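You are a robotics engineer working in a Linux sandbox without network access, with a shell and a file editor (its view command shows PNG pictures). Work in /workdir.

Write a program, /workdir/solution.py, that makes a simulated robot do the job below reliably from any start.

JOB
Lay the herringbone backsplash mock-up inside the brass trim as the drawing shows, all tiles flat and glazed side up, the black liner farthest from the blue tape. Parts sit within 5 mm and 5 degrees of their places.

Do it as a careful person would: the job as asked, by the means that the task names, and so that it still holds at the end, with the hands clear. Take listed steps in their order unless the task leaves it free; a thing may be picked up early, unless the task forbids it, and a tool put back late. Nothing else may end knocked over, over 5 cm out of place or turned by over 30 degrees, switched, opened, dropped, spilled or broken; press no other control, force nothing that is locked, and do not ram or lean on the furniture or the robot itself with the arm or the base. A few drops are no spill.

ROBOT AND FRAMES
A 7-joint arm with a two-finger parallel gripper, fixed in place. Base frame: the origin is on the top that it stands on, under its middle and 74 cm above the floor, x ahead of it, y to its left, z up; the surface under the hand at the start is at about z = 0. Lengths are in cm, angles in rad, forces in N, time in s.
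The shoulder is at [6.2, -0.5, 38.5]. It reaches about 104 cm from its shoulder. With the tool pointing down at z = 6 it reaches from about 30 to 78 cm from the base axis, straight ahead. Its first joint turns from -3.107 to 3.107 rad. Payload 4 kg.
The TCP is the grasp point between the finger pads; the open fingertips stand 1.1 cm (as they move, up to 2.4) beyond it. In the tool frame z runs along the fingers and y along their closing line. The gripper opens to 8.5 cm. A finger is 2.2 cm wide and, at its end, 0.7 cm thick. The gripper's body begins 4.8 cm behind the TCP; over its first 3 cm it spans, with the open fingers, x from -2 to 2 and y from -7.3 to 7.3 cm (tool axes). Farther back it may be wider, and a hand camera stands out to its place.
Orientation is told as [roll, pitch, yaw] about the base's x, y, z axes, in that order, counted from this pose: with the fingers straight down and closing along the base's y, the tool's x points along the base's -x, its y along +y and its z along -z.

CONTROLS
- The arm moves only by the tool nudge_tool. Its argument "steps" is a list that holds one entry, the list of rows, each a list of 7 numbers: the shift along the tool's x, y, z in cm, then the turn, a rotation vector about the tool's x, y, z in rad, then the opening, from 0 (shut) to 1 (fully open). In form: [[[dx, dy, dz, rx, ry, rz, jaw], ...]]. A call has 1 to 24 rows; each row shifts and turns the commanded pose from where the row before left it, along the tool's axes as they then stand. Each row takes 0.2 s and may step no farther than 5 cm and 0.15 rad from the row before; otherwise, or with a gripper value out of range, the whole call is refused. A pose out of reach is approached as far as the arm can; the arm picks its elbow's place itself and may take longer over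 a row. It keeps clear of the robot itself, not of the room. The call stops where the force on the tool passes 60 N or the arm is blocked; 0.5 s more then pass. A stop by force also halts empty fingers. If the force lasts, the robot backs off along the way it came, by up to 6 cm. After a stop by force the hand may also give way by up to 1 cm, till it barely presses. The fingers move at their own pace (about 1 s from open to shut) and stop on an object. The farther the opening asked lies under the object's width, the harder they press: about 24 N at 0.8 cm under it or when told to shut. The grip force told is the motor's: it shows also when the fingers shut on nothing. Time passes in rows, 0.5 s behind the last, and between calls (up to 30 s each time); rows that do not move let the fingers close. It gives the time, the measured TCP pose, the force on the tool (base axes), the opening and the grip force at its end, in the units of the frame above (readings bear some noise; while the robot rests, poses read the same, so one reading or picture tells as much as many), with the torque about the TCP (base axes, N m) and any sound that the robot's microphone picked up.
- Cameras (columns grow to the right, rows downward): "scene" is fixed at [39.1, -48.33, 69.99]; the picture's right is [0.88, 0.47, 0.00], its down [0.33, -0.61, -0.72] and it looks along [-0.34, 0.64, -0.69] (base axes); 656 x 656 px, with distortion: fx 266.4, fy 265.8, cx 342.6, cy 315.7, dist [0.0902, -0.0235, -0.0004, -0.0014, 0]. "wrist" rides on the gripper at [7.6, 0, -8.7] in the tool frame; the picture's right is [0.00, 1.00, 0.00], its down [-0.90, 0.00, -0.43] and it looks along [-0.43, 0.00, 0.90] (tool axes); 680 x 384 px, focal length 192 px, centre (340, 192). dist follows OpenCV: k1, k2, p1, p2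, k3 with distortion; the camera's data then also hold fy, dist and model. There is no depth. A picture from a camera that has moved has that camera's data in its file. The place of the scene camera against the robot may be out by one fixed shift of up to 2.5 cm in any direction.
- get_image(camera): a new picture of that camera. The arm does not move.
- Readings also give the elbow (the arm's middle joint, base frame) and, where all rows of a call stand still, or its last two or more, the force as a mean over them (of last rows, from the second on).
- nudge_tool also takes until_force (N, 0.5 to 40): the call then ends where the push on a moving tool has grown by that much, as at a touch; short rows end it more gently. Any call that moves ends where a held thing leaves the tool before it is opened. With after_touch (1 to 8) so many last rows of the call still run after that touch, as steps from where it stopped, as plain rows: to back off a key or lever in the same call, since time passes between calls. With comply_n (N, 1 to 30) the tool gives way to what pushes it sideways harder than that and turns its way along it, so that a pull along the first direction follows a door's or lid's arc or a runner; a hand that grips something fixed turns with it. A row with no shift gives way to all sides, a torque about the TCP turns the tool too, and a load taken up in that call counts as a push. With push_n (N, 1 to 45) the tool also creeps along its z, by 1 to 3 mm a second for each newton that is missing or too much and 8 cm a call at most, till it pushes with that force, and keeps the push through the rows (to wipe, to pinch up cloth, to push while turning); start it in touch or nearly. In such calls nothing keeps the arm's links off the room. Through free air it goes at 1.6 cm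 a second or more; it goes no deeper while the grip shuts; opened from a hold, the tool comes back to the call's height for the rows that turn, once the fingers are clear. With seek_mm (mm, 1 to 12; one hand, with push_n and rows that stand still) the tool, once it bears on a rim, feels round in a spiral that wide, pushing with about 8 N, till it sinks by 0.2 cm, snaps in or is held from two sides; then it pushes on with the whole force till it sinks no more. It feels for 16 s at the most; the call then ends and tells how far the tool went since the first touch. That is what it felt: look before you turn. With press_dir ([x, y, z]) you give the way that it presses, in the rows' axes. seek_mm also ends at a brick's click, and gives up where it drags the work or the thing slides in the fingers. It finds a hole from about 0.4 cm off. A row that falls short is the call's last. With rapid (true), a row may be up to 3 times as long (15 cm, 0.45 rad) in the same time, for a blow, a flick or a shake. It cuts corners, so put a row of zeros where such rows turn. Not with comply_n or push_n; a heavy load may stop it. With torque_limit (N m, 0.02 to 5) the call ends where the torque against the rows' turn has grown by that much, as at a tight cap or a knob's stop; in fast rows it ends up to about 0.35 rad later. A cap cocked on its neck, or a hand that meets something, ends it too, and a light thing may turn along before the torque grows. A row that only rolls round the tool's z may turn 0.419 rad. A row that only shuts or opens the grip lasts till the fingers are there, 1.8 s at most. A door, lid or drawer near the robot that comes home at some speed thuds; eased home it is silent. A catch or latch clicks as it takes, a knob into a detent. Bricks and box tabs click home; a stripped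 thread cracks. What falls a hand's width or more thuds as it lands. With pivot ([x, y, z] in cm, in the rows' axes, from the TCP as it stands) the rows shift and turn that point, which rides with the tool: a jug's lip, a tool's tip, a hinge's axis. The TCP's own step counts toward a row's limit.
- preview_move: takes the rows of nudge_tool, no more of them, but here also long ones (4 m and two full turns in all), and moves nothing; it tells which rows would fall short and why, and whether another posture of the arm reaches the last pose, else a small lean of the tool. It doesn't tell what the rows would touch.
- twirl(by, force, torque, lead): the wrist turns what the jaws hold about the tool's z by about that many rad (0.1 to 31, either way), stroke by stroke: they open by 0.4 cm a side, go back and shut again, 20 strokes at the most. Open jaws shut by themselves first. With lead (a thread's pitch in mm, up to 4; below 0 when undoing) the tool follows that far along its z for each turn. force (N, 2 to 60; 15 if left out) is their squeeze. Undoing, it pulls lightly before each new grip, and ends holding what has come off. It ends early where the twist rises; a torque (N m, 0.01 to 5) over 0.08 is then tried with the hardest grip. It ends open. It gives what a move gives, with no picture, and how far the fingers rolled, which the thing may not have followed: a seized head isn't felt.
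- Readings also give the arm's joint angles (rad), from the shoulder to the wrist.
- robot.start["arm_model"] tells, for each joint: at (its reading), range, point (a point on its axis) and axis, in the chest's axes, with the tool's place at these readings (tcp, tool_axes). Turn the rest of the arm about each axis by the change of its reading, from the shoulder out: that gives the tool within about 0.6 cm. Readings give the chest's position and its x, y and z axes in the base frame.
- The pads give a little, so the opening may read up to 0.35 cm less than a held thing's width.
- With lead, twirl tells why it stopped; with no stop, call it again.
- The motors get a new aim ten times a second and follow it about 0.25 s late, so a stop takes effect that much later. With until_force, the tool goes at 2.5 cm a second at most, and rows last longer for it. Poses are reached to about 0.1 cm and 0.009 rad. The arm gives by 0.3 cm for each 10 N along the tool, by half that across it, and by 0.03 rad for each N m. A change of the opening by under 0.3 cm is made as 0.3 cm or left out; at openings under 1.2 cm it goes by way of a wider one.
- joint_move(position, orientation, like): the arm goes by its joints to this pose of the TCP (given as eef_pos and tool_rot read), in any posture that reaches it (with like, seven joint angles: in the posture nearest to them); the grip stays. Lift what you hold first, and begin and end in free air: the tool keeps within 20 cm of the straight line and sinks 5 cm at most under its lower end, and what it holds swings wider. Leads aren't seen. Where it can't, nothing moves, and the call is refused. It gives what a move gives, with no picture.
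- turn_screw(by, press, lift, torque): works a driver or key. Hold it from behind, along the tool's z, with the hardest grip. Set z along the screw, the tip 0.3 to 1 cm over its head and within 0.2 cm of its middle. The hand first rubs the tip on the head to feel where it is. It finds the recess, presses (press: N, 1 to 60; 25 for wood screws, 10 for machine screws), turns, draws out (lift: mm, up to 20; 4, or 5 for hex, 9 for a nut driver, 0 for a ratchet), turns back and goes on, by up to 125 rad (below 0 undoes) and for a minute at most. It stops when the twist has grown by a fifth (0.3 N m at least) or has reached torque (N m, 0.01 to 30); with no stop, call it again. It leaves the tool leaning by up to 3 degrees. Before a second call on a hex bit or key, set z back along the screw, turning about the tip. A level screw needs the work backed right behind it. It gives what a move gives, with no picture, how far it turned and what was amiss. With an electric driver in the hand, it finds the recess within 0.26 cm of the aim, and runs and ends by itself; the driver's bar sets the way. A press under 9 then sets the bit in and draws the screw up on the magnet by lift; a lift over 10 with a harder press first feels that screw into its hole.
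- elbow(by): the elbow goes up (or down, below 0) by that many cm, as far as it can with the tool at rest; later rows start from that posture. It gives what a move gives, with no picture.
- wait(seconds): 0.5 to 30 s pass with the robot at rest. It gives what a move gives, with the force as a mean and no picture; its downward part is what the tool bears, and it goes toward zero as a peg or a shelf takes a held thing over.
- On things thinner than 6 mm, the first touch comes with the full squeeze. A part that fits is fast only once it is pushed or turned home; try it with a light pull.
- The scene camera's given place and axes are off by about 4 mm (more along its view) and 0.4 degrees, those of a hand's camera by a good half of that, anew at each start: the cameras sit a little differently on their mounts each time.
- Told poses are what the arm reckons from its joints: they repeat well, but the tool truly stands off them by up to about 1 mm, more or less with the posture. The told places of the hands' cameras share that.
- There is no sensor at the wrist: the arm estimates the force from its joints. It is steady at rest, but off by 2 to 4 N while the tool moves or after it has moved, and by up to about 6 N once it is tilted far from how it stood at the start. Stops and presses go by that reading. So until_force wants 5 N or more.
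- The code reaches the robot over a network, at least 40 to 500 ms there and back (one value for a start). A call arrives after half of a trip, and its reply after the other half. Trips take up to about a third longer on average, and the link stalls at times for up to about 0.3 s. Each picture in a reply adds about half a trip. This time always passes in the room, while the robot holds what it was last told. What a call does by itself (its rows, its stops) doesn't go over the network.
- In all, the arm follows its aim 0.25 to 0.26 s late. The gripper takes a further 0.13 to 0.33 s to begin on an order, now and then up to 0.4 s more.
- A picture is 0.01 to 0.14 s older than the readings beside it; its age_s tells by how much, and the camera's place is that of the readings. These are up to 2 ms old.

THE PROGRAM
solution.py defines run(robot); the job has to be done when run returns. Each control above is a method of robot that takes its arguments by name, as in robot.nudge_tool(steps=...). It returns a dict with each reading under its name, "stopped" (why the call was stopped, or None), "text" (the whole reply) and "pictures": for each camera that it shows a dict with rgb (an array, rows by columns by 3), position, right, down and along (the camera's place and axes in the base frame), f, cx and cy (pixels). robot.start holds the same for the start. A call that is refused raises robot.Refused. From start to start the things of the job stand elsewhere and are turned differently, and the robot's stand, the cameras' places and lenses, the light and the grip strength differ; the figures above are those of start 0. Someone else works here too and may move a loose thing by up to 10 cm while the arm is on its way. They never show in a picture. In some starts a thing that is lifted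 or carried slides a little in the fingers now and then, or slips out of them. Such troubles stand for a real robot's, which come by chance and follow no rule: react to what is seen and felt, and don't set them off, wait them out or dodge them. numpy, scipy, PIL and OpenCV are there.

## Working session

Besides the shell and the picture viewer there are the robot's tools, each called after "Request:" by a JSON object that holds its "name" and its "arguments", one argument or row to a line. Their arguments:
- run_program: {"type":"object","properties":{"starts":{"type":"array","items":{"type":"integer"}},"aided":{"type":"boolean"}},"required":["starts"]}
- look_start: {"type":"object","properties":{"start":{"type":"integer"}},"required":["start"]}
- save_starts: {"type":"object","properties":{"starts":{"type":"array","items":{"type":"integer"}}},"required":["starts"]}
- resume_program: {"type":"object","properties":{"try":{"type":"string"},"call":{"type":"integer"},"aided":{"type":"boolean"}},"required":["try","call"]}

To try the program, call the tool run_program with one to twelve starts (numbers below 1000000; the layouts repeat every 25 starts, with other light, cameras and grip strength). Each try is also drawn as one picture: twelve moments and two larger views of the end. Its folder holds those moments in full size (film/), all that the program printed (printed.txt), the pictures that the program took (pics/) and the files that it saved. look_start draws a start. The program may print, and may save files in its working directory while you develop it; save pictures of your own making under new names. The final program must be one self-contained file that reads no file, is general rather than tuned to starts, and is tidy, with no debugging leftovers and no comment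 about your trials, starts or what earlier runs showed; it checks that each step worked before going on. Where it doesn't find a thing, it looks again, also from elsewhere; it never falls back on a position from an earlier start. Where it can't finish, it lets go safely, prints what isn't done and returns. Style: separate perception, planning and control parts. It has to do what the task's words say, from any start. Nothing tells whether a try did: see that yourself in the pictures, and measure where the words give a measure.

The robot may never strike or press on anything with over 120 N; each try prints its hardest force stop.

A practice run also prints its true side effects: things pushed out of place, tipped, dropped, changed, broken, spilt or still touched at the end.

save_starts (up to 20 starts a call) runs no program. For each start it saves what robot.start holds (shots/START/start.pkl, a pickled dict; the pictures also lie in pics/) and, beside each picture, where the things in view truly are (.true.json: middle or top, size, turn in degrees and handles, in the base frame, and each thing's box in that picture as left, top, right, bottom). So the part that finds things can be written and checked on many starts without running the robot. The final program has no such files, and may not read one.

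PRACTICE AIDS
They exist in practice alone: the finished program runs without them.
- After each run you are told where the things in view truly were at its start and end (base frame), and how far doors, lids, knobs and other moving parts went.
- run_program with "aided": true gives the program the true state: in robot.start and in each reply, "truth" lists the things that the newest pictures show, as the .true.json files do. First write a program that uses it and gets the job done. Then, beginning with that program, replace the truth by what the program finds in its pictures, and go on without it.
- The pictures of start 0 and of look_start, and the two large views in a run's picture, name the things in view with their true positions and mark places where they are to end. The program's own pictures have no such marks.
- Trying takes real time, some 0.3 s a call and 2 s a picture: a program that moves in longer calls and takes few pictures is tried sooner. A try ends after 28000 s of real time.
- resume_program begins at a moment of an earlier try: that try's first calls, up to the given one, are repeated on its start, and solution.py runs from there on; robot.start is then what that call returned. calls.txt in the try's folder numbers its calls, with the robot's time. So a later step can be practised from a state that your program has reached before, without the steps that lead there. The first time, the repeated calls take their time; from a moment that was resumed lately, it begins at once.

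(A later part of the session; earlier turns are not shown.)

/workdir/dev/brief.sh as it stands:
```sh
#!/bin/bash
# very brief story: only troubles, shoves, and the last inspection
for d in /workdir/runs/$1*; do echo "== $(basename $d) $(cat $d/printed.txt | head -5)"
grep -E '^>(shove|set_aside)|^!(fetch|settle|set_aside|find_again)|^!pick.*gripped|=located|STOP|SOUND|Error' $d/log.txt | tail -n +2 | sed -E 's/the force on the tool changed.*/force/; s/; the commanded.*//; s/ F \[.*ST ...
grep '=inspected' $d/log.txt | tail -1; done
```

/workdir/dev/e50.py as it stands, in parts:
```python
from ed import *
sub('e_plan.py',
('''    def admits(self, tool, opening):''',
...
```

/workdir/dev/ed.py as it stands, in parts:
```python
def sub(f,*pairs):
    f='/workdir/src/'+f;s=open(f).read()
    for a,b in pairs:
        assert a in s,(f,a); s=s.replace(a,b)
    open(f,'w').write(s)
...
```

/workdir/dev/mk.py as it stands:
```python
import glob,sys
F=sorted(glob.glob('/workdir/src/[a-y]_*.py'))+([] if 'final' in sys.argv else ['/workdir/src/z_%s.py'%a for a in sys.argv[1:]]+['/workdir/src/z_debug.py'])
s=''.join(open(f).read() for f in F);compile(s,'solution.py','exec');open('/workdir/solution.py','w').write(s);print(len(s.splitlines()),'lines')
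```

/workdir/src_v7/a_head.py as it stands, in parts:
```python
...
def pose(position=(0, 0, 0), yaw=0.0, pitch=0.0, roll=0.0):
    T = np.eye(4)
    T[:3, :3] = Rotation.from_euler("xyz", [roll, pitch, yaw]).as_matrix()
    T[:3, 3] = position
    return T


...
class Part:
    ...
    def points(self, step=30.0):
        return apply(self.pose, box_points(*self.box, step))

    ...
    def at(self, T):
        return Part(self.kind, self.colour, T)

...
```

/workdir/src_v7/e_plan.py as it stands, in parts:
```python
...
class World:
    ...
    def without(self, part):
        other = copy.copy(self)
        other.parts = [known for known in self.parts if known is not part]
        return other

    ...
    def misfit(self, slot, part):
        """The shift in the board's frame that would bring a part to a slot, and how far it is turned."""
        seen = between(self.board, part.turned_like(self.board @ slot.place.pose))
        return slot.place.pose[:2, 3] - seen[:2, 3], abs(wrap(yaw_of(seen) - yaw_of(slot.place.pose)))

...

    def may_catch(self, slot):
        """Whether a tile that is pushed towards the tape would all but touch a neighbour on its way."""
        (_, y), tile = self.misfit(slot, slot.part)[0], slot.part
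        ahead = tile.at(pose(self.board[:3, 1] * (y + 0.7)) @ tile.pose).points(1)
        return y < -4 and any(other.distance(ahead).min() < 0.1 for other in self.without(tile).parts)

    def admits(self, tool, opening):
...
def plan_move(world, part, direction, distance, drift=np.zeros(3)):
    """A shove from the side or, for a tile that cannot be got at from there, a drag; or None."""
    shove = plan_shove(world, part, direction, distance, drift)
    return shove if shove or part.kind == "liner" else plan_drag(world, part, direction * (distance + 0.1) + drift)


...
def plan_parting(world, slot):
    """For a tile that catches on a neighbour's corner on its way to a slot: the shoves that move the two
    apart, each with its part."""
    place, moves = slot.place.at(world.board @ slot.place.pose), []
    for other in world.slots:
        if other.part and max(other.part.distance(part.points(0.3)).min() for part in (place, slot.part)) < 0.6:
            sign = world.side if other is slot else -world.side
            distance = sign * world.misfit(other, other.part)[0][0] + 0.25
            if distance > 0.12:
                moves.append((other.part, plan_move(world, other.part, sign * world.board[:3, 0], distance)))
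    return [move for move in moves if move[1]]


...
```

View /workdir/view/a.png

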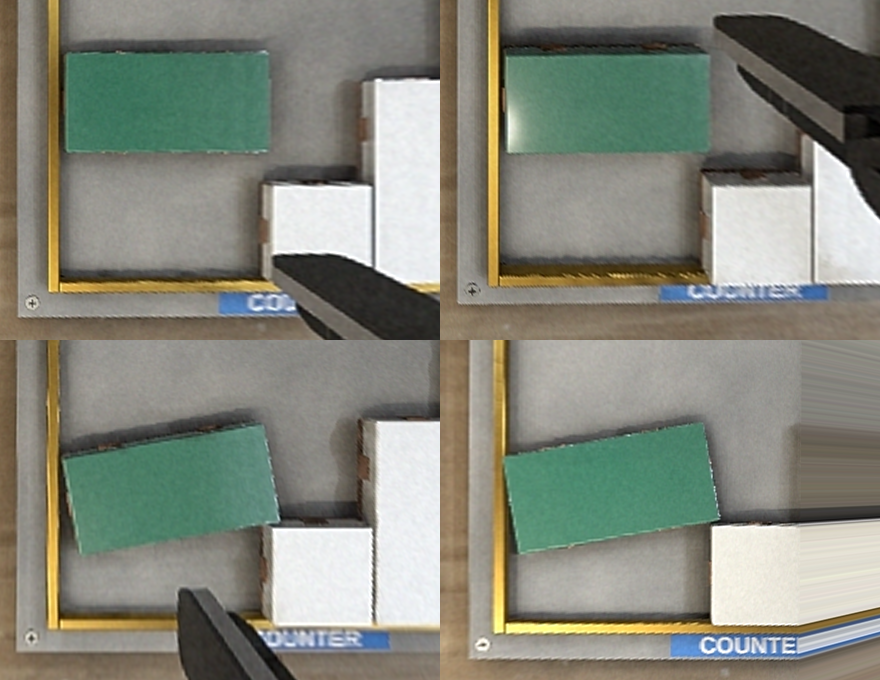

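```bash
cd /workdir/dev && cat > e52.py <<'EOF'
from ed import *
sub('e_plan.py',
('''    def may_catch(self, slot):
        """Whether a tile that is pushed towards the tape would all but touch a neighbour on its way."""
        (_, y), tile = self.misfit(slot, slot.part)[0], slot.part
        ahead = tile.at(pose(self.board[:3, 1] * (y + 0.7)) @ tile.pose).points(1)
        return y < -4 and any(other.distance(ahead).min() < 0.1 for other in self.without(tile).parts)
''','''    def passed_by(self, slot, gap):
        """The slots whose parts a tile would pass nearer than gap as it is pushed home towards the tape."""
        (_, y), tile = self.misfit(slot, slot.part)[0], slot.part
        nearly_home = tile.at(pose(self.board[:3, 1] * (y + 1)) @ tile.pose).points(0.3)
        return [other for other in self.slots
                if other.part and other is not slot and other.part.distance(nearly_home).min() < gap]

    def may_catch(self, slot):
        """Whether a tile has yet to get past a neighbour's corner and has no room to spare for it."""
        return self.misfit(slot, slot.part)[0][1] < -4 and bool(self.passed_by(slot, 0.1))
'''),
('''    place, moves = slot.place.at(world.board @ slot.place.pose), []
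    for other in world.slots:
        if other.part and max(other.part.distance(part.points(0.3)).min() for part in (place, slot.part)) < 0.6:
            sign = world.side if other is slot else -world.side
            distance = sign * world.misfit(other, other.part)[0][0] + 0.25
            if distance > 0.12:
                moves.append((other.part, plan_move(world, other.part, sign * world.board[:3, 0], distance)))
''','''    moves = []
    for other in world.passed_by(slot, 0.6) + [slot]:
        sign = world.side if other is slot else -world.side
        distance = sign * world.misfit(other, other.part)[0][0] + 0.25
        if distance > 0.12:
            moves.append((other.part, plan_move(world, other.part, sign * world.board[:3, 0], distance)))
'''))
EOF
python3 e52.py && cd .. && python3 dev/mk.py
```

```text
1877 lines
```

Request:
{"name": "run_program", "arguments": {
  "starts": [723,748,733,715,747,718]
}}

```text
start 723: the program ran to its end; ended at 862 s after 609 calls; force stops 0; side effects: none; picture: runs/043_start723/film.png
truly, at the start (base frame, cm): long tile middle [22.9, 26.7, 0.6], turned -1.0 degrees; long tile middle [9.5, 24.7, 0.6], turned 133.0 degrees; long tile middle [40.2, 25.4, 0.6], turned 14.0 degrees; long tile middle [43.1, 38.9, 0.6], turned 102.0 degrees; long tile middle [16.1, -19.7, 0.6], turned 16.0 degrees; long tile middle [22.4, -51.2, 0.6], turned -5.0 degrees; long tile middle [41.6, -45.0, 0.6], turned -153.0 degrees; long tile middle [42.8, -23.2, 0.6], turned -100.0 degrees; square tile middle [14.3, 34.9, 0.6], turned -104.0 degrees; square tile middle [32.8, 35.1, 0.6], turned -147.0 degrees; square tile middle [14.8, -39.6, 0.6], turned 144.0 degrees; square tile middle [32.8,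 -21.4, 0.6], turned -7.0 degrees; pencil liner middle [32.0, 19.2, 1.0], turned 0.0 degrees; filler tub middle [67.0, -50.0, 3.7], turned -90.0 degrees; tile drawing middle [64.5, 4.5, 13.3], turned -94.0 degrees
truly, at the end (base frame, cm): long tile middle [28.5, 2.5, 1.9], turned 90.0 degrees; long tile middle [38.9, -7.8, 1.9], turned -90.0 degrees; long tile middle [23.3, 7.7, 1.9], turned 90.0 degrees; long tile middle [33.7, -2.6, 1.9], turned -90.0 degrees; long tile middle [31.0, 10.3, 1.9], turned 0.0 degrees; long tile middle [36.3, 5.1, 1.9], turned 0.0 degrees; long tile middle [25.9, -5.3, 1.9], turned 180.0 degrees; long tile middle [31.1, -10.4, 1.9], turned 0.0 degrees; square tile middle [38.8, 10.3, 1.9], turned -180.0 degrees; square tile middle [23.3, -10.4, 1.9], turned 90.0 degrees; square tile middle [38.9, 0.0, 1.9], turned 180.0 degrees; square tile middle [23.3, -0.1, 1.9], turned 90.0 degrees; pencil liner middle [42.3, -0.1, 2.3], turned 90.0 degrees; tile drawing middle [64.5, 4.5, 13.3], turned -94.0 degrees

start 748: the program ran to its end; ended at 927 s after 629 calls; force stops 0; side effects: none; picture: runs/043_start748/film.png
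truly, at the start (base frame, cm): long tile middle [22.9, 26.7, 0.6], turned -1.0 degrees; long tile middle [9.5, 24.7, 0.6], turned 133.0 degrees; long tile middle [40.2, 25.4, 0.6], turned 14.0 degrees; long tile middle [43.1, 38.9, 0.6], turned 102.0 degrees; long tile middle [16.1, -19.7, 0.6], turned 16.0 degrees; long tile middle [22.4, -51.2, 0.6], turned -5.0 degrees; long tile middle [41.6, -45.0, 0.6], turned -153.0 degrees; long tile middle [42.8, -23.2, 0.6], turned -100.0 degrees; square tile middle [14.3, 34.9, 0.6], turned -104.0 degrees; square tile middle [32.8, 35.1, 0.6], turned -147.0 degrees; square tile middle [14.8, -39.6, 0.6], turned 144.0 degrees; square tile middle [32.8, -21.4, 0.6], turned -7.0 degrees; pencil liner middle [32.0, 19.2, 1.0], turned 0.0 degrees; tile drawing middle [64.5, 4.5, 13.3], turned -94.0 degrees
truly, at the end (base frame, cm): long tile middle [28.5, 2.5, 1.9], turned 90.0 degrees; long tile middle [38.8, -7.8, 1.9], turned -90.0 degrees; long tile middle [23.3, 7.7, 1.9], turned 90.0 degrees; long tile middle [33.6, -2.6, 1.9], turned -90.0 degrees; long tile middle [31.0, 10.3, 1.9], turned 0.0 degrees; long tile middle [36.2, 5.1, 1.9], turned 0.0 degrees; long tile middle [25.9, -5.2, 1.9], turned 180.0 degrees; long tile middle [31.0, -10.4, 1.9], turned 0.0 degrees; square tile middle [38.8, 10.3, 1.9], turned 180.0 degrees; square tile middle [23.3, -10.4, 1.9], turned 90.0 degrees; square tile middle [38.8, 0.0, 1.9], turned 180.0 degrees; square tile middle [23.3, -0.1, 1.9], turned 90.0 degrees; pencil liner middle [42.2, 0.1, 2.3], turned 90.0 degrees; tile drawing middle [64.5, 4.5, 13.3], turned -94.0 degrees

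start 733: the program ran to its end; ended at 1031 s after 633 calls; force stops 0; side effects: none; picture: runs/043_start733/film.png
truly, at the start (base frame, cm): long tile middle [16.0, 24.5, 0.6], turned 12.0 degrees; long tile middle [11.9, 35.0, 0.6], turned 180.0 degrees; long tile middle [38.4, 25.7, 0.6], turned 157.0 degrees; long tile middle [22.8, 52.6, 0.6], turned -91.0 degrees; long tile middle [11.8, -20.4, 0.6], turned 26.0 degrees; long tile middle [29.1, -53.3, 0.6], turned -102.0 degrees; long tile middle [30.4, -21.2, 0.6], turned 30.0 degrees; long tile middle [26.7, -38.2, 0.6], turned 53.0 degrees; square tile middle [42.0, 43.4, 0.6], turned 147.0 degrees; square tile middle [28.4, 35.7, 0.6], turned -19.0 degrees; square tile middle [9.3, -40.5, 0.6], turned 120.0 degrees; square tile middle [41.1, -34.2, 0.6], turned 103.0 degrees; pencil liner middle [25.4, 17.6, 1.0], turned -4.0 degrees; tile drawing middle [57.6, 12.1, 13.3], turned -90.0 degrees; filler spreader middle [66.7, 46.9, 0.8], turned -70.0 degrees
truly, at the end (base frame, cm): long tile middle [28.5, 2.7, 1.9], turned -90.0 degrees; long tile middle [33.6, -2.4, 1.9], turned 90.0 degrees; long tile middle [23.3, 7.8, 1.9], turned -90.0 degrees; long tile middle [38.9, -7.8, 1.9], turned 90.0 degrees; long tile middle [31.0, -10.2, 1.9], turned -180.0 degrees; long tile middle [36.3, 5.3, 1.9], turned 0.0 degrees; long tile middle [31.2, 10.5, 1.9], turned 0.0 degrees; long tile middle [25.9, -5.0, 1.9], turned -180.0 degrees; square tile middle [38.9, 10.5, 1.9], turned 90.0 degrees; square tile middle [23.3, -10.2, 1.9], turned -180.0 degrees; square tile middle [38.8, 0.1, 1.9], turned -180.0 degrees; square tile middle [23.3, 0.1, 1.9], turned -180.0 degrees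; pencil liner middle [42.3, 0.1, 2.3], turned -90.0 degrees; tile drawing middle [57.6, 12.1, 13.3], turned -90.0 degrees

start 715: the program ran to its end; ended at 969 s after 651 calls; force stops 0; side effects: none; picture: runs/043_start715/film.png
truly, at the start (base frame, cm): long tile middle [11.9, 23.9, 0.6], turned 16.0 degrees; long tile middle [8.8, 45.0, 0.6], turned -167.0 degrees; long tile middle [26.2, 26.1, 0.6], turned 1.0 degrees; long tile middle [29.1, 35.9, 0.6], turned 2.0 degrees; long tile middle [30.9, -18.5, 0.6], turned 2.0 degrees; long tile middle [14.3, -31.9, 0.6], turned -46.0 degrees; long tile middle [50.1, -22.0, 0.6], turned 34.0 degrees; long tile middle [45.2, -37.3, 0.6], turned 66.0 degrees; square tile middle [21.9, 48.9, 0.6], turned 11.0 degrees; square tile middle [33.1, 47.8, 0.6], turned -126.0 degrees; square tile middle [18.1, -48.5, 0.6], turned 162.0 degrees; square tile middle [33.5, -30.0, 0.6], turned 112.0 degrees; pencil liner middle [36.0, 17.9, 1.0], turned 8.0 degrees
truly, at the end (base frame, cm): long tile middle [39.0, -7.7, 1.9], turned -90.0 degrees; long tile middle [33.8, -2.4, 1.9], turned 90.0 degrees; long tile middle [23.3, 7.8, 1.9], turned 90.0 degrees; long tile middle [28.5, 2.7, 1.9], turned 90.0 degrees; long tile middle [31.0, -10.2, 1.9], turned 0.0 degrees; long tile middle [26.0, -5.0, 1.9], turned 0.0 degrees; long tile middle [31.0, 10.5, 1.9], turned 0.0 degrees; long tile middle [36.3, 5.3, 1.9], turned 180.0 degrees; square tile middle [38.8, 10.4, 1.9], turned -90.0 degrees; square tile middle [23.3, -10.3, 1.9], turned 90.0 degrees; square tile middle [39.0, 0.1, 1.9], turned -90.0 degrees; square tile middle [23.3, 0.1, 1.9], turned -180.0 degrees; pencil liner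 middle [42.4, 0.0, 2.3], turned -90.0 degrees; tile drawing middle [63.1, 8.4, 13.3], turned -93.0 degrees

start 747: the program ran to its end; ended at 903 s after 601 calls; force stops 0; side effects: none; picture: runs/043_start747/film.png
truly, at the start (base frame, cm): long tile middle [33.2, 55.8, 0.6], turned 157.0 degrees; long tile middle [3.9, 30.7, 0.6], turned -39.0 degrees; long tile middle [44.8, 21.3, 0.6], turned 4.0 degrees; long tile middle [41.5, 42.3, 0.6], turned 45.0 degrees; long tile middle [17.0, -22.9, 0.6], turned 13.0 degrees; long tile middle [25.5, -33.4, 0.6], turned -12.0 degrees; long tile middle [46.9, -23.1, 0.6], turned -102.0 degrees; long tile middle [42.9, -37.3, 0.6], turned -176.0 degrees; square tile middle [19.0, 31.4, 0.6], turned 167.0 degrees; square tile middle [19.0, 51.8, 0.6], turned -88.0 degrees; square tile middle [29.6, -18.0, 0.6], turned 179.0 degrees; square tile middle [12.1, -45.9, 0.6], turned -131.0 degrees; pencil liner middle [21.5, 18.1, 1.0], turned 16.0 degrees
truly, at the end (base frame, cm): long tile middle [38.9, -7.7, 1.9], turned -90.0 degrees; long tile middle [28.4, 2.7, 1.9], turned -90.0 degrees; long tile middle [23.3, 7.8, 1.9], turned 90.0 degrees; long tile middle [33.8, -2.5, 1.9], turned -90.0 degrees; long tile middle [31.0, 10.5, 1.9], turned 0.0 degrees; long tile middle [36.2, 5.3, 1.9], turned 0.0 degrees; long tile middle [25.9, -5.1, 1.9], turned 0.0 degrees; long tile middle [31.1, -10.2, 1.9], turned -180.0 degrees; square tile middle [23.4, -10.3, 1.9], turned 180.0 degrees; square tile middle [38.8, 10.4, 1.9], turned 180.0 degrees; square tile middle [23.3, 0.0, 1.9], turned -90.0 degrees; square tile middle [38.9, 0.1, 1.9], turned -90.0 degrees; pencil liner middle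 [42.4, 0.0, 2.3], turned -90.0 degrees; tile drawing middle [63.5, 4.7, 13.3], turned -85.0 degrees

start 718: the program ran to its end; ended at 925 s after 639 calls; force stops 0; side effects: none; picture: runs/043_start718/film.png
truly, at the start (base frame, cm): long tile middle [29.4, 16.1, 0.6], turned 116.0 degrees; long tile middle [61.7, 19.5, 0.6], turned 102.0 degrees; long tile middle [46.6, -3.9, 0.6], turned -45.0 degrees; long tile middle [48.1, 6.4, 0.6], turned -53.0 degrees; long tile middle [-1.5, -20.4, 0.6], turned -66.0 degrees; long tile middle [-20.1, -30.2, 0.6], turned -128.0 degrees; long tile middle [14.6, -35.8, 0.6], turned 163.0 degrees; long tile middle [7.1, -48.6, 0.6], turned -32.0 degrees; square tile middle [43.4, 30.3, 0.6], turned 114.0 degrees; square tile middle [62.1, 0.9, 0.6], turned 99.0 degrees; square tile middle [-10.5, -49.2, 0.6], turned -103.0 degrees; square tile middle [-8.6, -34.0, 0.6], turned -25.0 degrees; pencil liner middle [30.9, 1.7, 1.0], turned 134.0 degrees; tile drawing middle [51.6, -36.3, 13.3], turned -123.0 degrees; filler spreader middle [83.8, -10.5, 0.8], turned -115.0 degrees
truly, at the end (base frame, cm): long tile middle [25.5, -22.2, 1.9], turned -135.0 degrees; long tile middle [25.5, -29.5, 1.9], turned -135.0 degrees; long tile middle [25.4, -7.5, 1.9], turned 45.0 degrees; long tile middle [25.4, -14.9, 1.9], turned 45.0 degrees; long tile middle [32.7, -11.2, 1.9], turned -45.0 degrees; long tile middle [32.7, -18.5, 1.9], turned -45.0 degrees; long tile middle [18.1, -25.9, 1.9], turned 135.0 degrees; long tile middle [18.1, -18.6, 1.9], turned -45.0 degrees; square tile middle [38.3, -16.8, 1.9], turned 45.0 degrees; square tile middle [12.6, -20.3, 1.9], turned -45.0 degrees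; square tile middle [30.9, -24.0, 1.9], turned -45.0 degrees; square tile middle [19.9, -13.1, 1.9], turned 45.0 degrees; pencil liner middle [33.4, -26.5, 2.3], turned -135.0 degrees; tile drawing middle [51.6, -36.3, 13.3], turned -123.0 degrees
```

```bash
cd /workdir && dev/brief.sh 043 200 | sed -E 's/#[0-9]+ nudge t[0-9]+ [0-9]+ \[[^]]*, 5\.[67][0-9]?\] STOP row [0-9]+: force;?//g; s/shove //g; s/, -?0\.0\]/]/g' | grep -v inspected
```

```text
== 043_start715 
>set_aside;green-long [-6.63, 0.45];green-long [0.06, 0.2];white-square [-7.58, 0.38];white-square [0.26, 0.08];white-long [-0.19, -0.02];green-long [-2.03, -0.15];white-long [-4.29, 0.14];white-long [0.03, 0.16];white-long [0.05, 0.34];green-square [-5.05, 0.21];green-square [-0.26, -0.02];=located True white-long<30.95 -18.53 1.20|0.0 0.0 1.6>;white-long [0.07, -2.6];white-long [-0.08, 0.27];white-long [-0.27, -0.06];>set_aside;
== 043_start718 
green-square [-2.97, 2.75];white-long [0.17, 0.17];white-long [-0.22, -0.28];white-long [-2.11, 1.92];white-square [-4.21, 3.62];white-square [-0.13, -0.24];#230 joint t344  [46.45, -3.83, 7.14] STOP the held thing left the tool;!fetch ('a part slipped out of the fingers');=located True green-long<46.73 -3.76 1.20|0.0 0.0 133.5>;white-square [-0.22, -0.22];green-long [0.17, 0.17];green-long [-3.32, 3.06];#326 joint t496  [47.5, 4.75, 7.01] STOP the held thing left the tool;!fetch ('a part slipped out of the fingers');=located True green-long<46.09 3.21 1.20|0.0 0.0 140.2>;green-long [-1.47, 1.34];white-square [-0.15, -0.08];>set_aside;
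== 043_start723 
green-square [-5.6, -0.43];green-square [0.05, -0.29];white-long [-4.49, -0.47];white-long [0.08, -0.26];white-square [-7.63, -0.47];white-square [0.08, -0.27];green-long [-6.46, -0.1];green-long [-2.47, -0.22];>set_aside;green-long [-0.05, -0.17];white-square [-0.05, -0.18];>set_aside;white-long [-0.05, -0.23];green-square [-0.2, -0.06];
== 043_start733 
green-long [-6.52, 0.05];green-long [0.06, 0.18];white-square [-7.47, 0.3];white-square [0.05, 0.16];green-long [-2.1, -0.16];white-long [-4.62, 0.53];white-long [0.11, 0.38];white-long [0.0, 0.47];green-square [-0.0, -0.41];green-square [-5.0, 0.24];green-square [0.23, -0.02];>set_aside;white-long [0.0, 0.18];white-long [-0.22, -0.05];white-square [-0.34, 0.1];
== 043_start747 
green-long [-6.54, 0.3];white-square [-7.61, 0.46];green-long [-2.52, -0.1];white-long [-4.47, 0.57];white-long [0.08, 0.28];green-square [-5.06, 0.21];green-square [0.05, 0.18];green-square [0.05, 0.31];white-long [-0.16, 0.05];green-long [-0.0, 0.16];white-long [-0.04, 0.19];#499 joint t725  [26.74, 42.74, 7.09] STOP the held thing left the tool;!fetch ('a part slipped out of the fingers');=located True green-long<27.27 43.62 1.20|0.0 0.0 153.6>;
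== 043_start748 
green-square [-5.5, -0.6];green-square [0.1, -0.33];!fetch ('a part has been moved');=located True white-long<37.93 -26.10 1.20|0.0 0.0 86.1>;white-long [-4.5, -0.31];white-long [0.06, -0.31];white-square [-7.45, -0.54];white-square [0.12, -0.41];green-long [-6.43, -0.15];green-long [-2.37, -0.22];>set_aside;green-long [-0.21, -0.06];white-square [-0.01, -0.31];white-long [0.05, -0.18];>set_aside;white-long [-0.0, -0.23];
```

```bash
cd /workdir && grep -nE '^(=measured|>push_home|>nudge|=held.*on board)' runs/043_start718/log.txt | sed -n '5,32p' | cut -c1-130
```

```text
123:>nudge green-square<15.69 -23.13 2.49|0.0 0.0 -135.7> [-2.97, 2.75, 0.0] to <15.30 -22.96 3.88|0.0 0.0 -45.1> o1.9
146:=measured <10.29 -8.72 1.20|0.0 0.0 0.2>
179:=held <0.09 -0.01 1.18|-0.0 -0.2 0.0> on board <9.95 -0.41 3.16|0.1 0.1 89.9>
186:=held <0.14 -0.00 0.99|-0.0 0.2 -0.0> on board <9.85 -0.31 1.75|0.0 -0.4 89.9>
203:=measured <10.44 -0.96 1.31|-7.3 -0.3 89.5>
204:>push_home slot white-long<10.33 -0.85 1.20|0.0 0.0 90.0>
205:>nudge white-long<18.02 -25.85 2.60|-7.3 -0.3 -45.6> [0.17, 0.17, 0.0] to <15.60 -28.27 3.97|0.0 0.0 -135.1> o6.0
228:=measured <10.03 -0.89 1.20|0.0 0.0 90.1>
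229:>nudge white-long<18.36 -25.62 2.49|0.0 0.0 -45.0> [-0.22, -0.28, 0.0] to <20.72 -23.31 3.37|0.0 0.0 -135.1> o6.0
252:=measured <10.43 -0.89 1.20|0.0 0.0 90.0>
286:=held <0.04 -0.02 1.24|0.0 0.1 0.0> on board <4.66 -2.57 3.21|0.0 0.2 90.1>
293:=held <0.12 -0.01 1.06|-0.0 0.8 -0.0> on board <4.62 -2.45 2.27|0.0 -0.4 90.1>
311:=measured <5.03 -3.15 1.20|0.0 0.0 88.6>
312:>push_home slot white-long<5.17 -6.00 1.20|0.0 0.0 90.0>
313:>nudge white-long<20.30 -20.48 2.49|0.0 0.0 -46.5> [-2.11, 1.92, 0.0] to <22.60 -22.99 3.88|0.0 0.0 -45.1> o1.9
336:=measured <5.12 -6.07 1.20|0.0 0.0 89.9>
370:=held <-0.00 -0.00 1.53|-0.0 1.4 0.0> on board <-0.79 -2.66 2.89|0.1 -1.3 90.1>
377:=held <-0.00 -0.00 1.53|-0.0 1.4 0.0> on board <-0.74 -2.58 1.85|-0.0 -0.2 90.1>
395:=measured <-0.40 -3.04 1.20|0.0 0.0 89.7>
396:>push_home slot white-square<0.03 -8.58 1.20|0.0 0.0 0.0>
397:>nudge white-square<24.22 -16.73 2.49|0.0 0.0 -45.4> [-4.21, 3.62, 0.0] to <22.68 -15.77 3.93|0.0 2.9 -45.1> o1.9
420:=measured <-0.24 -8.73 1.20|0.0 0.0 89.7>
421:>nudge white-square<20.09 -12.81 2.49|0.0 0.0 -45.3> [-0.13, -0.24, 0.0] to <23.08 -9.94 4.13|0.0 20.1 44.9> o1.9
444:=measured <0.08 -8.72 1.20|0.0 0.0 89.8>
555:=held <-0.04 -0.02 1.22|-0.0 -0.0 0.0> on board <-8.31 -3.62 3.17|-0.2 -0.1 -179.8>
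562:=held <-0.04 -0.02 1.22|-0.0 -0.0 0.0> on board <-8.14 -3.68 2.05|-0.2 -0.2 -179.8>
580:=measured <-7.71 -4.12 1.28|-3.6 -0.5 -180.0>
581:>push_home slot green-long<-7.70 -8.58 1.20|0.0 0.0 0.0>
```

```bash
cd /workdir && rm -rf src_v8 && cp -r src src_v8 && python3 dev/mk.py final && cp solution.py dev/final_v8.py && awk 'length>120' solution.py | wc -l && grep -cE 'pickle|truth|open\(' solution.py
```

```text
1804 lines
0
0
```

Request:
{"name": "run_program", "arguments": {
  "starts": [801,803,805,807,809,811,813,816,820,821,823,824]
}}

```text
start 801: the program ran to its end; ended at 777 s after 591 calls; force stops 0; side effects: none; picture: runs/044_start801/film.png
truly, at the start (base frame, cm): long tile middle [23.4, 46.4, 0.6], turned 11.0 degrees; long tile middle [5.6, 43.3, 0.6], turned 23.0 degrees; long tile middle [39.3, 47.2, 0.6], turned 3.0 degrees; long tile middle [33.0, 57.8, 0.6], turned -20.0 degrees; long tile middle [20.4, -3.8, 0.6], turned 1.0 degrees; long tile middle [25.1, -12.4, 0.6], turned 7.0 degrees; long tile middle [9.8, -29.3, 0.6], turned 173.0 degrees; long tile middle [43.8, 1.6, 0.6], turned -7.0 degrees; square tile middle [13.8, 70.7, 0.6], turned -75.0 degrees; square tile middle [22.3, 70.9, 0.6], turned 2.0 degrees; square tile middle [35.5, -15.2, 0.6], turned -73.0 degrees; square tile middle [27.7, -33.1, 0.6], turned 126.0 degrees; pencil liner middle [29.4, 39.7, 1.0], turned -2.0 degrees; tile drawing middle [64.7, 24.8, 13.3], turned -84.0 degrees
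truly, at the end (base frame, cm): long tile middle [23.3, 27.8, 1.9], turned 90.0 degrees; long tile middle [33.6, 17.3, 1.9], turned 90.0 degrees; long tile middle [28.5, 22.5, 1.9], turned 90.0 degrees; long tile middle [38.9, 12.1, 1.9], turned 90.0 degrees; long tile middle [36.3, 25.0, 1.9], turned 0.0 degrees; long tile middle [31.0, 30.2, 1.9], turned 0.0 degrees; long tile middle [31.1, 9.6, 1.9], turned 180.0 degrees; long tile middle [25.9, 14.7, 1.9], turned 0.0 degrees; square tile middle [23.3, 9.6, 1.9], turned -90.0 degrees; square tile middle [38.8, 30.3, 1.9], turned -90.0 degrees; square tile middle [23.3, 20.0, 1.9], turned 0.0 degrees; square tile middle [38.8, 19.9, 1.9], turned 180.0 degrees; pencil liner middle [42.3, 20.0, 2.3], turned 90.0 degrees; tile drawing middle [64.7, 24.8, 13.3], turned -84.0 degrees

start 803: the program ran to its end; ended at 832 s after 538 calls; force stops 0; side effects: none; picture: runs/044_start803/film.png
truly, at the start (base frame, cm): long tile middle [7.6, 60.6, 0.6], turned 56.0 degrees; long tile middle [35.0, 72.6, 0.6], turned -9.0 degrees; long tile middle [23.1, 50.5, 0.6], turned 91.0 degrees; long tile middle [46.4, 59.7, 0.6], turned 56.0 degrees; long tile middle [20.8, -1.8, 0.6], turned -21.0 degrees; long tile middle [13.4, -21.5, 0.6], turned -27.0 degrees; long tile middle [56.5, 0.7, 0.6], turned -115.0 degrees; long tile middle [43.4, -9.4, 0.6], turned 131.0 degrees; square tile middle [9.2, 45.5, 0.6], turned -68.0 degrees; square tile middle [19.4, 61.7, 0.6], turned 46.0 degrees; square tile middle [19.1, -31.6, 0.6], turned -17.0 degrees; square tile middle [46.8, -22.0, 0.6], turned -68.0 degrees; pencil liner middle [31.5, 41.1, 1.0], turned 0.0 degrees
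truly, at the end (base frame, cm): long tile middle [33.7, 17.3, 1.9], turned 90.0 degrees; long tile middle [38.9, 12.2, 1.9], turned 90.0 degrees; long tile middle [23.3, 27.7, 1.9], turned 90.0 degrees; long tile middle [28.5, 22.6, 1.9], turned 90.0 degrees; long tile middle [36.3, 25.1, 1.9], turned 0.0 degrees; long tile middle [31.0, 30.4, 1.9], turned 0.0 degrees; long tile middle [31.1, 9.6, 1.9], turned 0.0 degrees; long tile middle [25.9, 14.8, 1.9], turned 180.0 degrees; square tile middle [23.3, 9.7, 1.9], turned 180.0 degrees; square tile middle [38.8, 30.3, 1.9], turned 0.0 degrees; square tile middle [38.9, 19.9, 1.9], turned 90.0 degrees; square tile middle [23.4, 20.0, 1.9], turned 90.0 degrees; pencil liner middle [42.3, 19.9, 2.3], turned 90.0 degrees; tile drawing middle [57.5, 30.6, 13.3], turned -91.0 degrees

start 805: the program ran to its end; ended at 919 s after 554 calls; force stops 0; side effects: none; picture: runs/044_start805/film.png
truly, at the start (base frame, cm): long tile middle [28.0, 9.6, 0.6], turned 144.0 degrees; long tile middle [41.1, 8.3, 0.6], turned -51.0 degrees; long tile middle [38.1, -0.3, 0.6], turned -45.0 degrees; long tile middle [57.6, -14.7, 0.6], turned 169.0 degrees; long tile middle [-5.8, -21.2, 0.6], turned -22.0 degrees; long tile middle [-1.3, -60.5, 0.6], turned -28.0 degrees; long tile middle [16.1, -46.9, 0.6], turned -32.0 degrees; long tile middle [6.5, -53.4, 0.6], turned 111.0 degrees; square tile middle [38.9, 25.3, 0.6], turned 49.0 degrees; square tile middle [57.2, 11.3, 0.6], turned -167.0 degrees; square tile middle [-10.5, -32.2, 0.6], turned 121.0 degrees; square tile middle [-9.6, -46.9, 0.6], turned 88.0 degrees; pencil liner middle [41.7, -15.8, 1.0], turned -45.0 degrees
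truly, at the end (base frame, cm): long tile middle [22.0, -33.1, 1.9], turned 45.0 degrees; long tile middle [22.1, -25.5, 1.9], turned -135.0 degrees; long tile middle [22.0, -10.9, 1.9], turned 45.0 degrees; long tile middle [22.1, -18.2, 1.9], turned 45.0 degrees; long tile middle [14.8, -21.9, 1.9], turned 135.0 degrees; long tile middle [14.8, -29.3, 1.9], turned -45.0 degrees; long tile middle [29.4, -14.6, 1.9], turned -45.0 degrees; long tile middle [29.4, -21.9, 1.9], turned 135.0 degrees; square tile middle [34.9, -20.1, 1.9], turned -45.0 degrees; square tile middle [9.3, -23.8, 1.9], turned 45.0 degrees; square tile middle [16.6, -16.4, 1.9], turned -135.0 degrees; square tile middle [27.5, -27.6, 1.9], turned 135.0 degrees; pencil liner middle [30.0, -30.0, 2.3], turned -135.0 degrees; tile drawing middle [40.1, -48.0, 13.3], turned -133.0 degrees

start 807: the program ran to its end; ended at 1253 s after 672 calls; force stops 0; side effects: none; picture: runs/044_start807/film.png
truly, at the start (base frame, cm): long tile middle [16.5, 36.9, 0.6], turned -173.0 degrees; long tile middle [19.6, 45.8, 0.6], turned 11.0 degrees; long tile middle [33.1, 38.1, 0.6], turned -10.0 degrees; long tile middle [50.4, 46.6, 0.6], turned -67.0 degrees; long tile middle [19.7, -10.4, 0.6], turned -26.0 degrees; long tile middle [43.6, -40.8, 0.6], turned -160.0 degrees; long tile middle [41.8, -23.3, 0.6], turned 141.0 degrees; long tile middle [4.0, -22.2, 0.6], turned -133.0 degrees; square tile middle [20.0, 56.9, 0.6], turned 90.0 degrees; square tile middle [34.9, 56.7, 0.6], turned -97.0 degrees; square tile middle [18.7, -29.8, 0.6], turned -12.0 degrees; square tile middle [41.6, -10.6, 0.6], turned 81.0 degrees; pencil liner middle [29.1, 29.1, 1.0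], turned 3.0 degrees; tile drawing middle [59.3, 17.2, 13.3], turned -96.0 degrees
truly, at the end (base frame, cm): long tile middle [28.6, 12.5, 1.9], turned -90.0 degrees; long tile middle [33.7, 7.3, 1.9], turned 90.0 degrees; long tile middle [23.3, 17.7, 1.9], turned 90.0 degrees; long tile middle [38.9, 2.2, 1.9], turned -90.0 degrees; long tile middle [36.3, 15.1, 1.9], turned 0.0 degrees; long tile middle [25.9, 4.7, 1.9], turned 180.0 degrees; long tile middle [31.1, -0.4, 1.9], turned 180.0 degrees; long tile middle [31.0, 20.2, 1.9], turned 0.0 degrees; square tile middle [38.8, 20.3, 1.9], turned 0.0 degrees; square tile middle [23.3, -0.4, 1.9], turned -90.0 degrees; square tile middle [38.9, 9.9, 1.9], turned 90.0 degrees; square tile middle [23.3, 10.0, 1.9], turned -180.0 degrees; pencil liner middle [42.3, 10.0, 2.3], turned 90.0 degrees; tile drawing middle [59.3, 17.2, 13.3], turned -96.0 degrees

start 809: the program ran to its end; ended at 839 s after 584 calls; force stops 0; side effects: none; picture: runs/044_start809/film.png
truly, at the start (base frame, cm): long tile middle [12.6, 32.9, 0.6], turned 21.0 degrees; long tile middle [17.9, 42.7, 0.6], turned -5.0 degrees; long tile middle [42.2, 37.5, 0.6], turned -1.0 degrees; long tile middle [37.3, 44.8, 0.6], turned 2.0 degrees; long tile middle [26.7, -8.9, 0.6], turned -1.0 degrees; long tile middle [11.0, -19.3, 0.6], turned -18.0 degrees; long tile middle [41.7, -14.5, 0.6], turned -126.0 degrees; long tile middle [47.9, -26.8, 0.6], turned -25.0 degrees; square tile middle [52.6, 50.7, 0.6], turned -135.0 degrees; square tile middle [22.1, 56.0, 0.6], turned -94.0 degrees; square tile middle [19.1, -29.6, 0.6], turned -105.0 degrees; square tile middle [32.5, -32.1, 0.6], turned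 -140.0 degrees; pencil liner middle [39.7, 29.7, 1.0], turned -5.0 degrees
truly, at the end (base frame, cm): long tile middle [28.5, 12.5, 1.9], turned 90.0 degrees; long tile middle [38.8, 2.2, 1.9], turned 90.0 degrees; long tile middle [23.3, 17.7, 1.9], turned 90.0 degrees; long tile middle [33.7, 7.3, 1.9], turned 90.0 degrees; long tile middle [31.0, 20.2, 1.9], turned 0.0 degrees; long tile middle [36.3, 15.0, 1.9], turned 0.0 degrees; long tile middle [31.0, -0.4, 1.9], turned 180.0 degrees; long tile middle [25.9, 4.7, 1.9], turned 0.0 degrees; square tile middle [23.3, -0.4, 1.9], turned -90.0 degrees; square tile middle [38.8, 20.4, 1.9], turned 180.0 degrees; square tile middle [23.4, 9.9, 1.9], turned 90.0 degrees; square tile middle [38.9, 9.9, 1.9], turned -90.0 degrees; pencil liner middle [42.4, 10.0, 2.3], turned 90.0 degrees; tile drawing middle [67.0, 7.7, 13.3], turned -88.0 degrees

start 811: the program ran to its end; ended at 829 s after 517 calls; force stops 0; side effects: none; picture: runs/044_start811/film.png
truly, at the start (base frame, cm): long tile middle [59.1, 2.7, 0.6], turned 87.0 degrees; long tile middle [27.8, 9.8, 0.6], turned 131.0 degrees; long tile middle [37.3, -6.5, 0.6], turned -35.0 degrees; long tile middle [53.4, -15.3, 0.6], turned -61.0 degrees; long tile middle [-8.2, -24.6, 0.6], turned -51.0 degrees; long tile middle [-6.2, -47.3, 0.6], turned 1.0 degrees; long tile middle [8.3, -46.0, 0.6], turned -54.0 degrees; long tile middle [0.6, -59.3, 0.6], turned 152.0 degrees; square tile middle [36.8, 21.0, 0.6], turned -24.0 degrees; square tile middle [47.2, -0.4, 0.6], turned 58.0 degrees; square tile middle [-25.7, -50.4, 0.6], turned 21.0 degrees; square tile middle [-18.1, -32.6, 0.6], turned -9.0 degrees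; pencil liner middle [28.8, -11.1, 1.0], turned -50.0 degrees; tile drawing middle [37.5, -48.4, 13.3], turned -138.0 degrees
truly, at the end (base frame, cm): long tile middle [18.5, -29.1, 1.9], turned -135.0 degrees; long tile middle [18.4, -36.6, 1.9], turned 45.0 degrees; long tile middle [18.5, -14.5, 1.9], turned -135.0 degrees; long tile middle [18.5, -21.8, 1.9], turned -135.0 degrees; long tile middle [11.2, -25.4, 1.9], turned -45.0 degrees; long tile middle [25.9, -25.5, 1.9], turned 135.0 degrees; long tile middle [25.8, -18.1, 1.9], turned -45.0 degrees; long tile middle [11.2, -32.9, 1.9], turned 135.0 degrees; square tile middle [31.3, -23.6, 1.9], turned -135.0 degrees; square tile middle [5.7, -27.2, 1.9], turned -45.0 degrees; square tile middle [23.9, -31.1, 1.9], turned 135.0 degrees; square tile middle [13.0, -20.0, 1.9], turned 45.0 degrees; pencil liner middle [26.4, -33.4, 2.3], turned -135.0 degrees; tile drawing middle [37.5, -48.4, 13.3], turned -138.0 degrees

start 813: the program ran to its end; ended at 816 s after 552 calls; force stops 0; side effects: none; picture: runs/044_start813/film.png
truly, at the start (base frame, cm): long tile middle [33.7, 24.3, 0.6], turned -12.0 degrees; long tile middle [76.8, 25.6, 0.6], turned -49.0 degrees; long tile middle [59.1, 3.6, 0.6], turned -39.0 degrees; long tile middle [66.2, 10.8, 0.6], turned -7.0 degrees; long tile middle [14.9, -17.5, 0.6], turned -72.0 degrees; long tile middle [-5.7, -28.3, 0.6], turned 94.0 degrees; long tile middle [25.7, -25.0, 0.6], turned -49.0 degrees; long tile middle [13.5, -42.8, 0.6], turned -161.0 degrees; square tile middle [51.5, 27.3, 0.6], turned -7.0 degrees; square tile middle [64.8, 32.3, 0.6], turned -115.0 degrees; square tile middle [1.7, -38.8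, 0.6], turned -162.0 degrees; square tile middle [18.8, -31.4, 0.6], turned -159.0 degrees; pencil liner middle [48.5, 4.8, 1.0], turned -42.0 degrees
truly, at the end (base frame, cm): long tile middle [36.0, -4.3, 1.9], turned 45.0 degrees; long tile middle [36.0, -18.9, 1.9], turned 45.0 degrees; long tile middle [36.1, 3.2, 1.9], turned 45.0 degrees; long tile middle [36.0, -11.6, 1.9], turned 45.0 degrees; long tile middle [43.3, -0.6, 1.9], turned -45.0 degrees; long tile middle [43.3, -7.9, 1.9], turned 135.0 degrees; long tile middle [28.7, -15.2, 1.9], turned -45.0 degrees; long tile middle [28.7, -7.9, 1.9], turned -45.0 degrees; square tile middle [23.3, -9.7, 1.9], turned 45.0 degrees; square tile middle [48.9, -6.0, 1.9], turned 134.0 degrees; square tile middle [41.5, -13.4, 1.9], turned -135.0 degrees; square tile middle [30.7, -2.4, 1.9], turned -45.0 degrees; pencil liner middle [44.1, -15.8, 2.3], turned 45.0 degrees; tile drawing middle [59.4, -24.2, 13.3], turned -131.0 degrees

start 816: the program ran to its end; ended at 1019 s after 585 calls; force stops 0; side effects: none; picture: runs/044_start816/film.png
truly, at the start (base frame, cm): long tile middle [35.5, 2.5, 0.6], turned -41.0 degrees; long tile middle [18.7, 16.5, 0.6], turned -120.0 degrees; long tile middle [52.5, -9.6, 0.6], turned -33.0 degrees; long tile middle [39.5, 14.5, 0.6], turned -43.0 degrees; long tile middle [-16.2, -16.7, 0.6], turned -152.0 degrees; long tile middle [-5.0, -31.9, 0.6], turned 27.0 degrees; long tile middle [13.1, -41.8, 0.6], turned 151.0 degrees; long tile middle [-0.7, -44.0, 0.6], turned -46.0 degrees; square tile middle [53.2, 24.9, 0.6], turned 55.0 degrees; square tile middle [55.7, 4.3, 0.6], turned -155.0 degrees; square tile middle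 [-14.7, -41.0, 0.6], turned -70.0 degrees; square tile middle [-11.5, -55.6, 0.6], turned 85.0 degrees; pencil liner middle [34.5, -8.7, 1.0], turned -54.0 degrees
truly, at the end (base frame, cm): long tile middle [22.0, -10.9, 1.9], turned 45.0 degrees; long tile middle [21.9, -32.9, 1.9], turned 45.0 degrees; long tile middle [22.1, -18.2, 1.9], turned -135.0 degrees; long tile middle [22.1, -25.5, 1.9], turned -135.0 degrees; long tile middle [14.7, -29.1, 1.9], turned -45.0 degrees; long tile middle [14.8, -21.9, 1.9], turned 135.0 degrees; long tile middle [29.4, -14.6, 1.9], turned 135.0 degrees; long tile middle [29.5, -21.9, 1.9], turned -45.0 degrees; square tile middle [34.8, -20.1, 1.9], turned -45.0 degrees; square tile middle [9.2, -23.7, 1.9], turned 45.0 degrees; square tile middle [16.6, -16.4, 1.9], turned 45.0 degrees; square tile middle [27.5, -27.4, 1.9], turned 135.0 degrees; pencil liner middle [30.0, -29.9, 2.3], turned 45.0 degrees; tile drawing middle [41.8, -46.5, 13.3], turned -143.0 degrees

start 820: the program ran to its end; ended at 835 s after 570 calls; force stops 0; side effects: none; picture: runs/044_start820/film.png
truly, at the start (base frame, cm): long tile middle [33.6, 2.1, 0.6], turned -39.0 degrees; long tile middle [42.6, 6.1, 0.6], turned -48.0 degrees; long tile middle [42.1, -6.9, 0.6], turned -46.0 degrees; long tile middle [55.6, -7.1, 0.6], turned -15.0 degrees; long tile middle [-4.1, -33.1, 0.6], turned -43.0 degrees; long tile middle [-9.5, -41.1, 0.6], turned -51.0 degrees; long tile middle [8.2, -40.1, 0.6], turned -17.0 degrees; long tile middle [-22.2, -43.4, 0.6], turned 61.0 degrees; square tile middle [56.4, 7.4, 0.6], turned 99.0 degrees; square tile middle [28.5, 17.6, 0.6], turned -80.0 degrees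; square tile middle [-15.4, -52.9, 0.6], turned 117.0 degrees; square tile middle [-6.5, -63.0, 0.6], turned 38.0 degrees; pencil liner middle [34.5, -9.9, 1.0], turned -43.0 degrees; tile drawing middle [43.9, -42.2, 13.3], turned -128.0 degrees
truly, at the end (base frame, cm): long tile middle [22.0, -18.2, 1.9], turned -135.0 degrees; long tile middle [22.0, -25.5, 1.9], turned -135.0 degrees; long tile middle [22.0, -10.9, 1.9], turned 45.0 degrees; long tile middle [22.0, -33.0, 1.9], turned -135.0 degrees; long tile middle [14.7, -21.9, 1.9], turned -45.0 degrees; long tile middle [29.4, -21.9, 1.9], turned -45.0 degrees; long tile middle [29.3, -14.6, 1.9], turned -45.0 degrees; long tile middle [14.7, -29.2, 1.9], turned 135.0 degrees; square tile middle [34.8, -20.1, 1.9], turned 45.0 degrees; square tile middle [9.3, -23.7, 1.9], turned 135.0 degrees; square tile middle [16.5, -16.4, 1.9], turned -135.0 degrees; square tile middle [27.4, -27.4, 1.9], turned 135.0 degrees; pencil liner middle [30.0, -29.9, 2.3], turned -135.0 degrees; tile drawing middle [43.9, -42.2, 13.3], turned -128.0 degrees

start 821: the program ran to its end; ended at 1014 s after 610 calls; force stops 0; side effects: none; picture: runs/044_start821/film.png
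truly, at the start (base frame, cm): long tile middle [31.7, 6.1, 0.6], turned -58.0 degrees; long tile middle [24.0, 19.8, 0.6], turned -26.0 degrees; long tile middle [55.7, 17.0, 0.6], turned 124.0 degrees; long tile middle [61.1, -8.6, 0.6], turned 46.0 degrees; long tile middle [-0.8, -24.1, 0.6], turned -75.0 degrees; long tile middle [-7.4, -35.9, 0.6], turned -58.0 degrees; long tile middle [14.7, -44.4, 0.6], turned 148.0 degrees; long tile middle [4.0, -52.7, 0.6], turned -49.0 degrees; square tile middle [45.3, -18.1, 0.6], turned 12.0 degrees; square tile middle [51.6, 2.8, 0.6], turned 89.0 degrees; square tile middle [-13.1, -26.7, 0.6], turned 145.0 degrees; square tile middle [-12.6, -51.7, 0.6], turned 150.0 degrees; pencil liner middle [31.4, -4.9, 1.0], turned -39.0 degrees; tile drawing middle [54.6, -37.7, 13.3], turned -140.0 degrees
truly, at the end (base frame, cm): long tile middle [22.0, -10.9, 1.9], turned 45.0 degrees; long tile middle [22.0, -25.6, 1.9], turned -135.0 degrees; long tile middle [21.9, -33.0, 1.9], turned 45.0 degrees; long tile middle [22.0, -18.3, 1.9], turned -135.0 degrees; long tile middle [14.7, -29.3, 1.9], turned -45.0 degrees; long tile middle [14.7, -21.9, 1.9], turned -45.0 degrees; long tile middle [29.4, -14.7, 1.9], turned 135.0 degrees; long tile middle [29.4, -22.0, 1.9], turned -45.0 degrees; square tile middle [9.3, -23.8, 1.9], turned -135.0 degrees; square tile middle [34.9, -20.2, 1.9], turned 45.0 degrees; square tile middle [16.6, -16.5, 1.9], turned -135.0 degrees; square tile middle [27.5, -27.5, 1.9], turned -135.0 degrees; pencil liner middle [29.9, -29.9, 2.3], turned -135.0 degrees; tile drawing middle [54.6, -37.7, 13.3], turned -140.0 degrees

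start 823: the program ran to its end; ended at 1217 s after 697 calls; force stops 0; side effects: none; picture: runs/044_start823/film.png
truly, at the start (base frame, cm): long tile middle [22.9, 26.6, 0.6], turned -1.0 degrees; long tile middle [9.5, 24.7, 0.6], turned 133.0 degrees; long tile middle [40.3, 25.3, 0.6], turned 14.0 degrees; long tile middle [43.1, 38.9, 0.6], turned 102.0 degrees; long tile middle [16.1, -19.7, 0.6], turned 16.0 degrees; long tile middle [22.3, -51.2, 0.6], turned -5.0 degrees; long tile middle [41.5, -45.0, 0.6], turned -153.0 degrees; long tile middle [42.8, -23.3, 0.6], turned -100.0 degrees; square tile middle [14.3, 34.9, 0.6], turned -104.0 degrees; square tile middle [32.8, 35.0, 0.6], turned -147.0 degrees; square tile middle [14.8, -39.6, 0.6], turned 144.0 degrees; square tile middle [32.8, -21.5, 0.6], turned -7.0 degrees; pencil liner middle [32.0, 19.2, 1.0], turned 0.0 degrees
truly, at the end (base frame, cm): long tile middle [28.5, 2.7, 1.9], turned -90.0 degrees; long tile middle [38.8, -7.8, 1.9], turned -90.0 degrees; long tile middle [23.3, 7.8, 1.9], turned 90.0 degrees; long tile middle [33.6, -2.5, 1.9], turned -90.0 degrees; long tile middle [31.0, -10.2, 1.9], turned 0.0 degrees; long tile middle [36.3, 5.3, 1.9], turned 0.0 degrees; long tile middle [25.9, -5.1, 1.9], turned -180.0 degrees; long tile middle [31.0, 10.4, 1.9], turned 0.0 degrees; square tile middle [38.8, 10.4, 1.9], turned 180.0 degrees; square tile middle [23.3, -10.3, 1.9], turned -90.0 degrees; square tile middle [38.8, 0.0, 1.9], turned -180.0 degrees; square tile middle [23.3, 0.1, 1.9], turned 0.0 degrees; pencil liner middle [42.4, 0.0, 2.3], turned -90.0 degrees; tile drawing middle [64.5, 4.5, 13.3], turned -94.0 degrees

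start 824: the program ran to its end; ended at 1049 s after 593 calls; force stops 0; side effects: none; picture: runs/044_start824/film.png
truly, at the start (base frame, cm): long tile middle [49.5, 57.1, 0.6], turned -116.0 degrees; long tile middle [18.7, 39.7, 0.6], turned -152.0 degrees; long tile middle [38.6, 30.7, 0.6], turned -162.0 degrees; long tile middle [33.4, 41.0, 0.6], turned -20.0 degrees; long tile middle [15.6, -10.2, 0.6], turned 2.0 degrees; long tile middle [16.7, -28.2, 0.6], turned 135.0 degrees; long tile middle [44.4, -14.4, 0.6], turned 169.0 degrees; long tile middle [28.6, -16.3, 0.6], turned -166.0 degrees; square tile middle [7.5, 54.7, 0.6], turned 60.0 degrees; square tile middle [18.3, 50.6, 0.6], turned 38.0 degrees; square tile middle [31.0, -27.9, 0.6], turned -132.0 degrees; square tile middle [15.6, -42.4, 0.6], turned -56.0 degrees; pencil liner middle [16.8, 28.5, 1.0], turned -167.0 degrees; tile drawing middle [66.2, 18.5, 13.3], turned -93.0 degrees
truly, at the end (base frame, cm): long tile middle [38.9, 2.2, 1.9], turned -90.0 degrees; long tile middle [33.7, 7.3, 1.9], turned -90.0 degrees; long tile middle [23.4, 17.7, 1.9], turned -90.0 degrees; long tile middle [28.5, 12.5, 1.9], turned 90.0 degrees; long tile middle [31.1, 20.2, 1.9], turned 0.0 degrees; long tile middle [36.3, 15.0, 1.9], turned 180.0 degrees; long tile middle [25.9, 4.7, 1.9], turned -180.0 degrees; long tile middle [31.1, -0.4, 1.9], turned 180.0 degrees; square tile middle [38.9, 20.2, 1.9], turned 0.0 degrees; square tile middle [23.3, -0.4, 1.9], turned 90.0 degrees; square tile middle [23.4, 10.0, 1.9], turned 0.0 degrees; square tile middle [38.9, 9.9, 1.9], turned 0.0 degrees; pencil liner middle [42.3, 10.0, 2.3], turned -90.0 degrees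; tile drawing middle [66.2, 18.5, 13.3], turned -93.0 degrees
```

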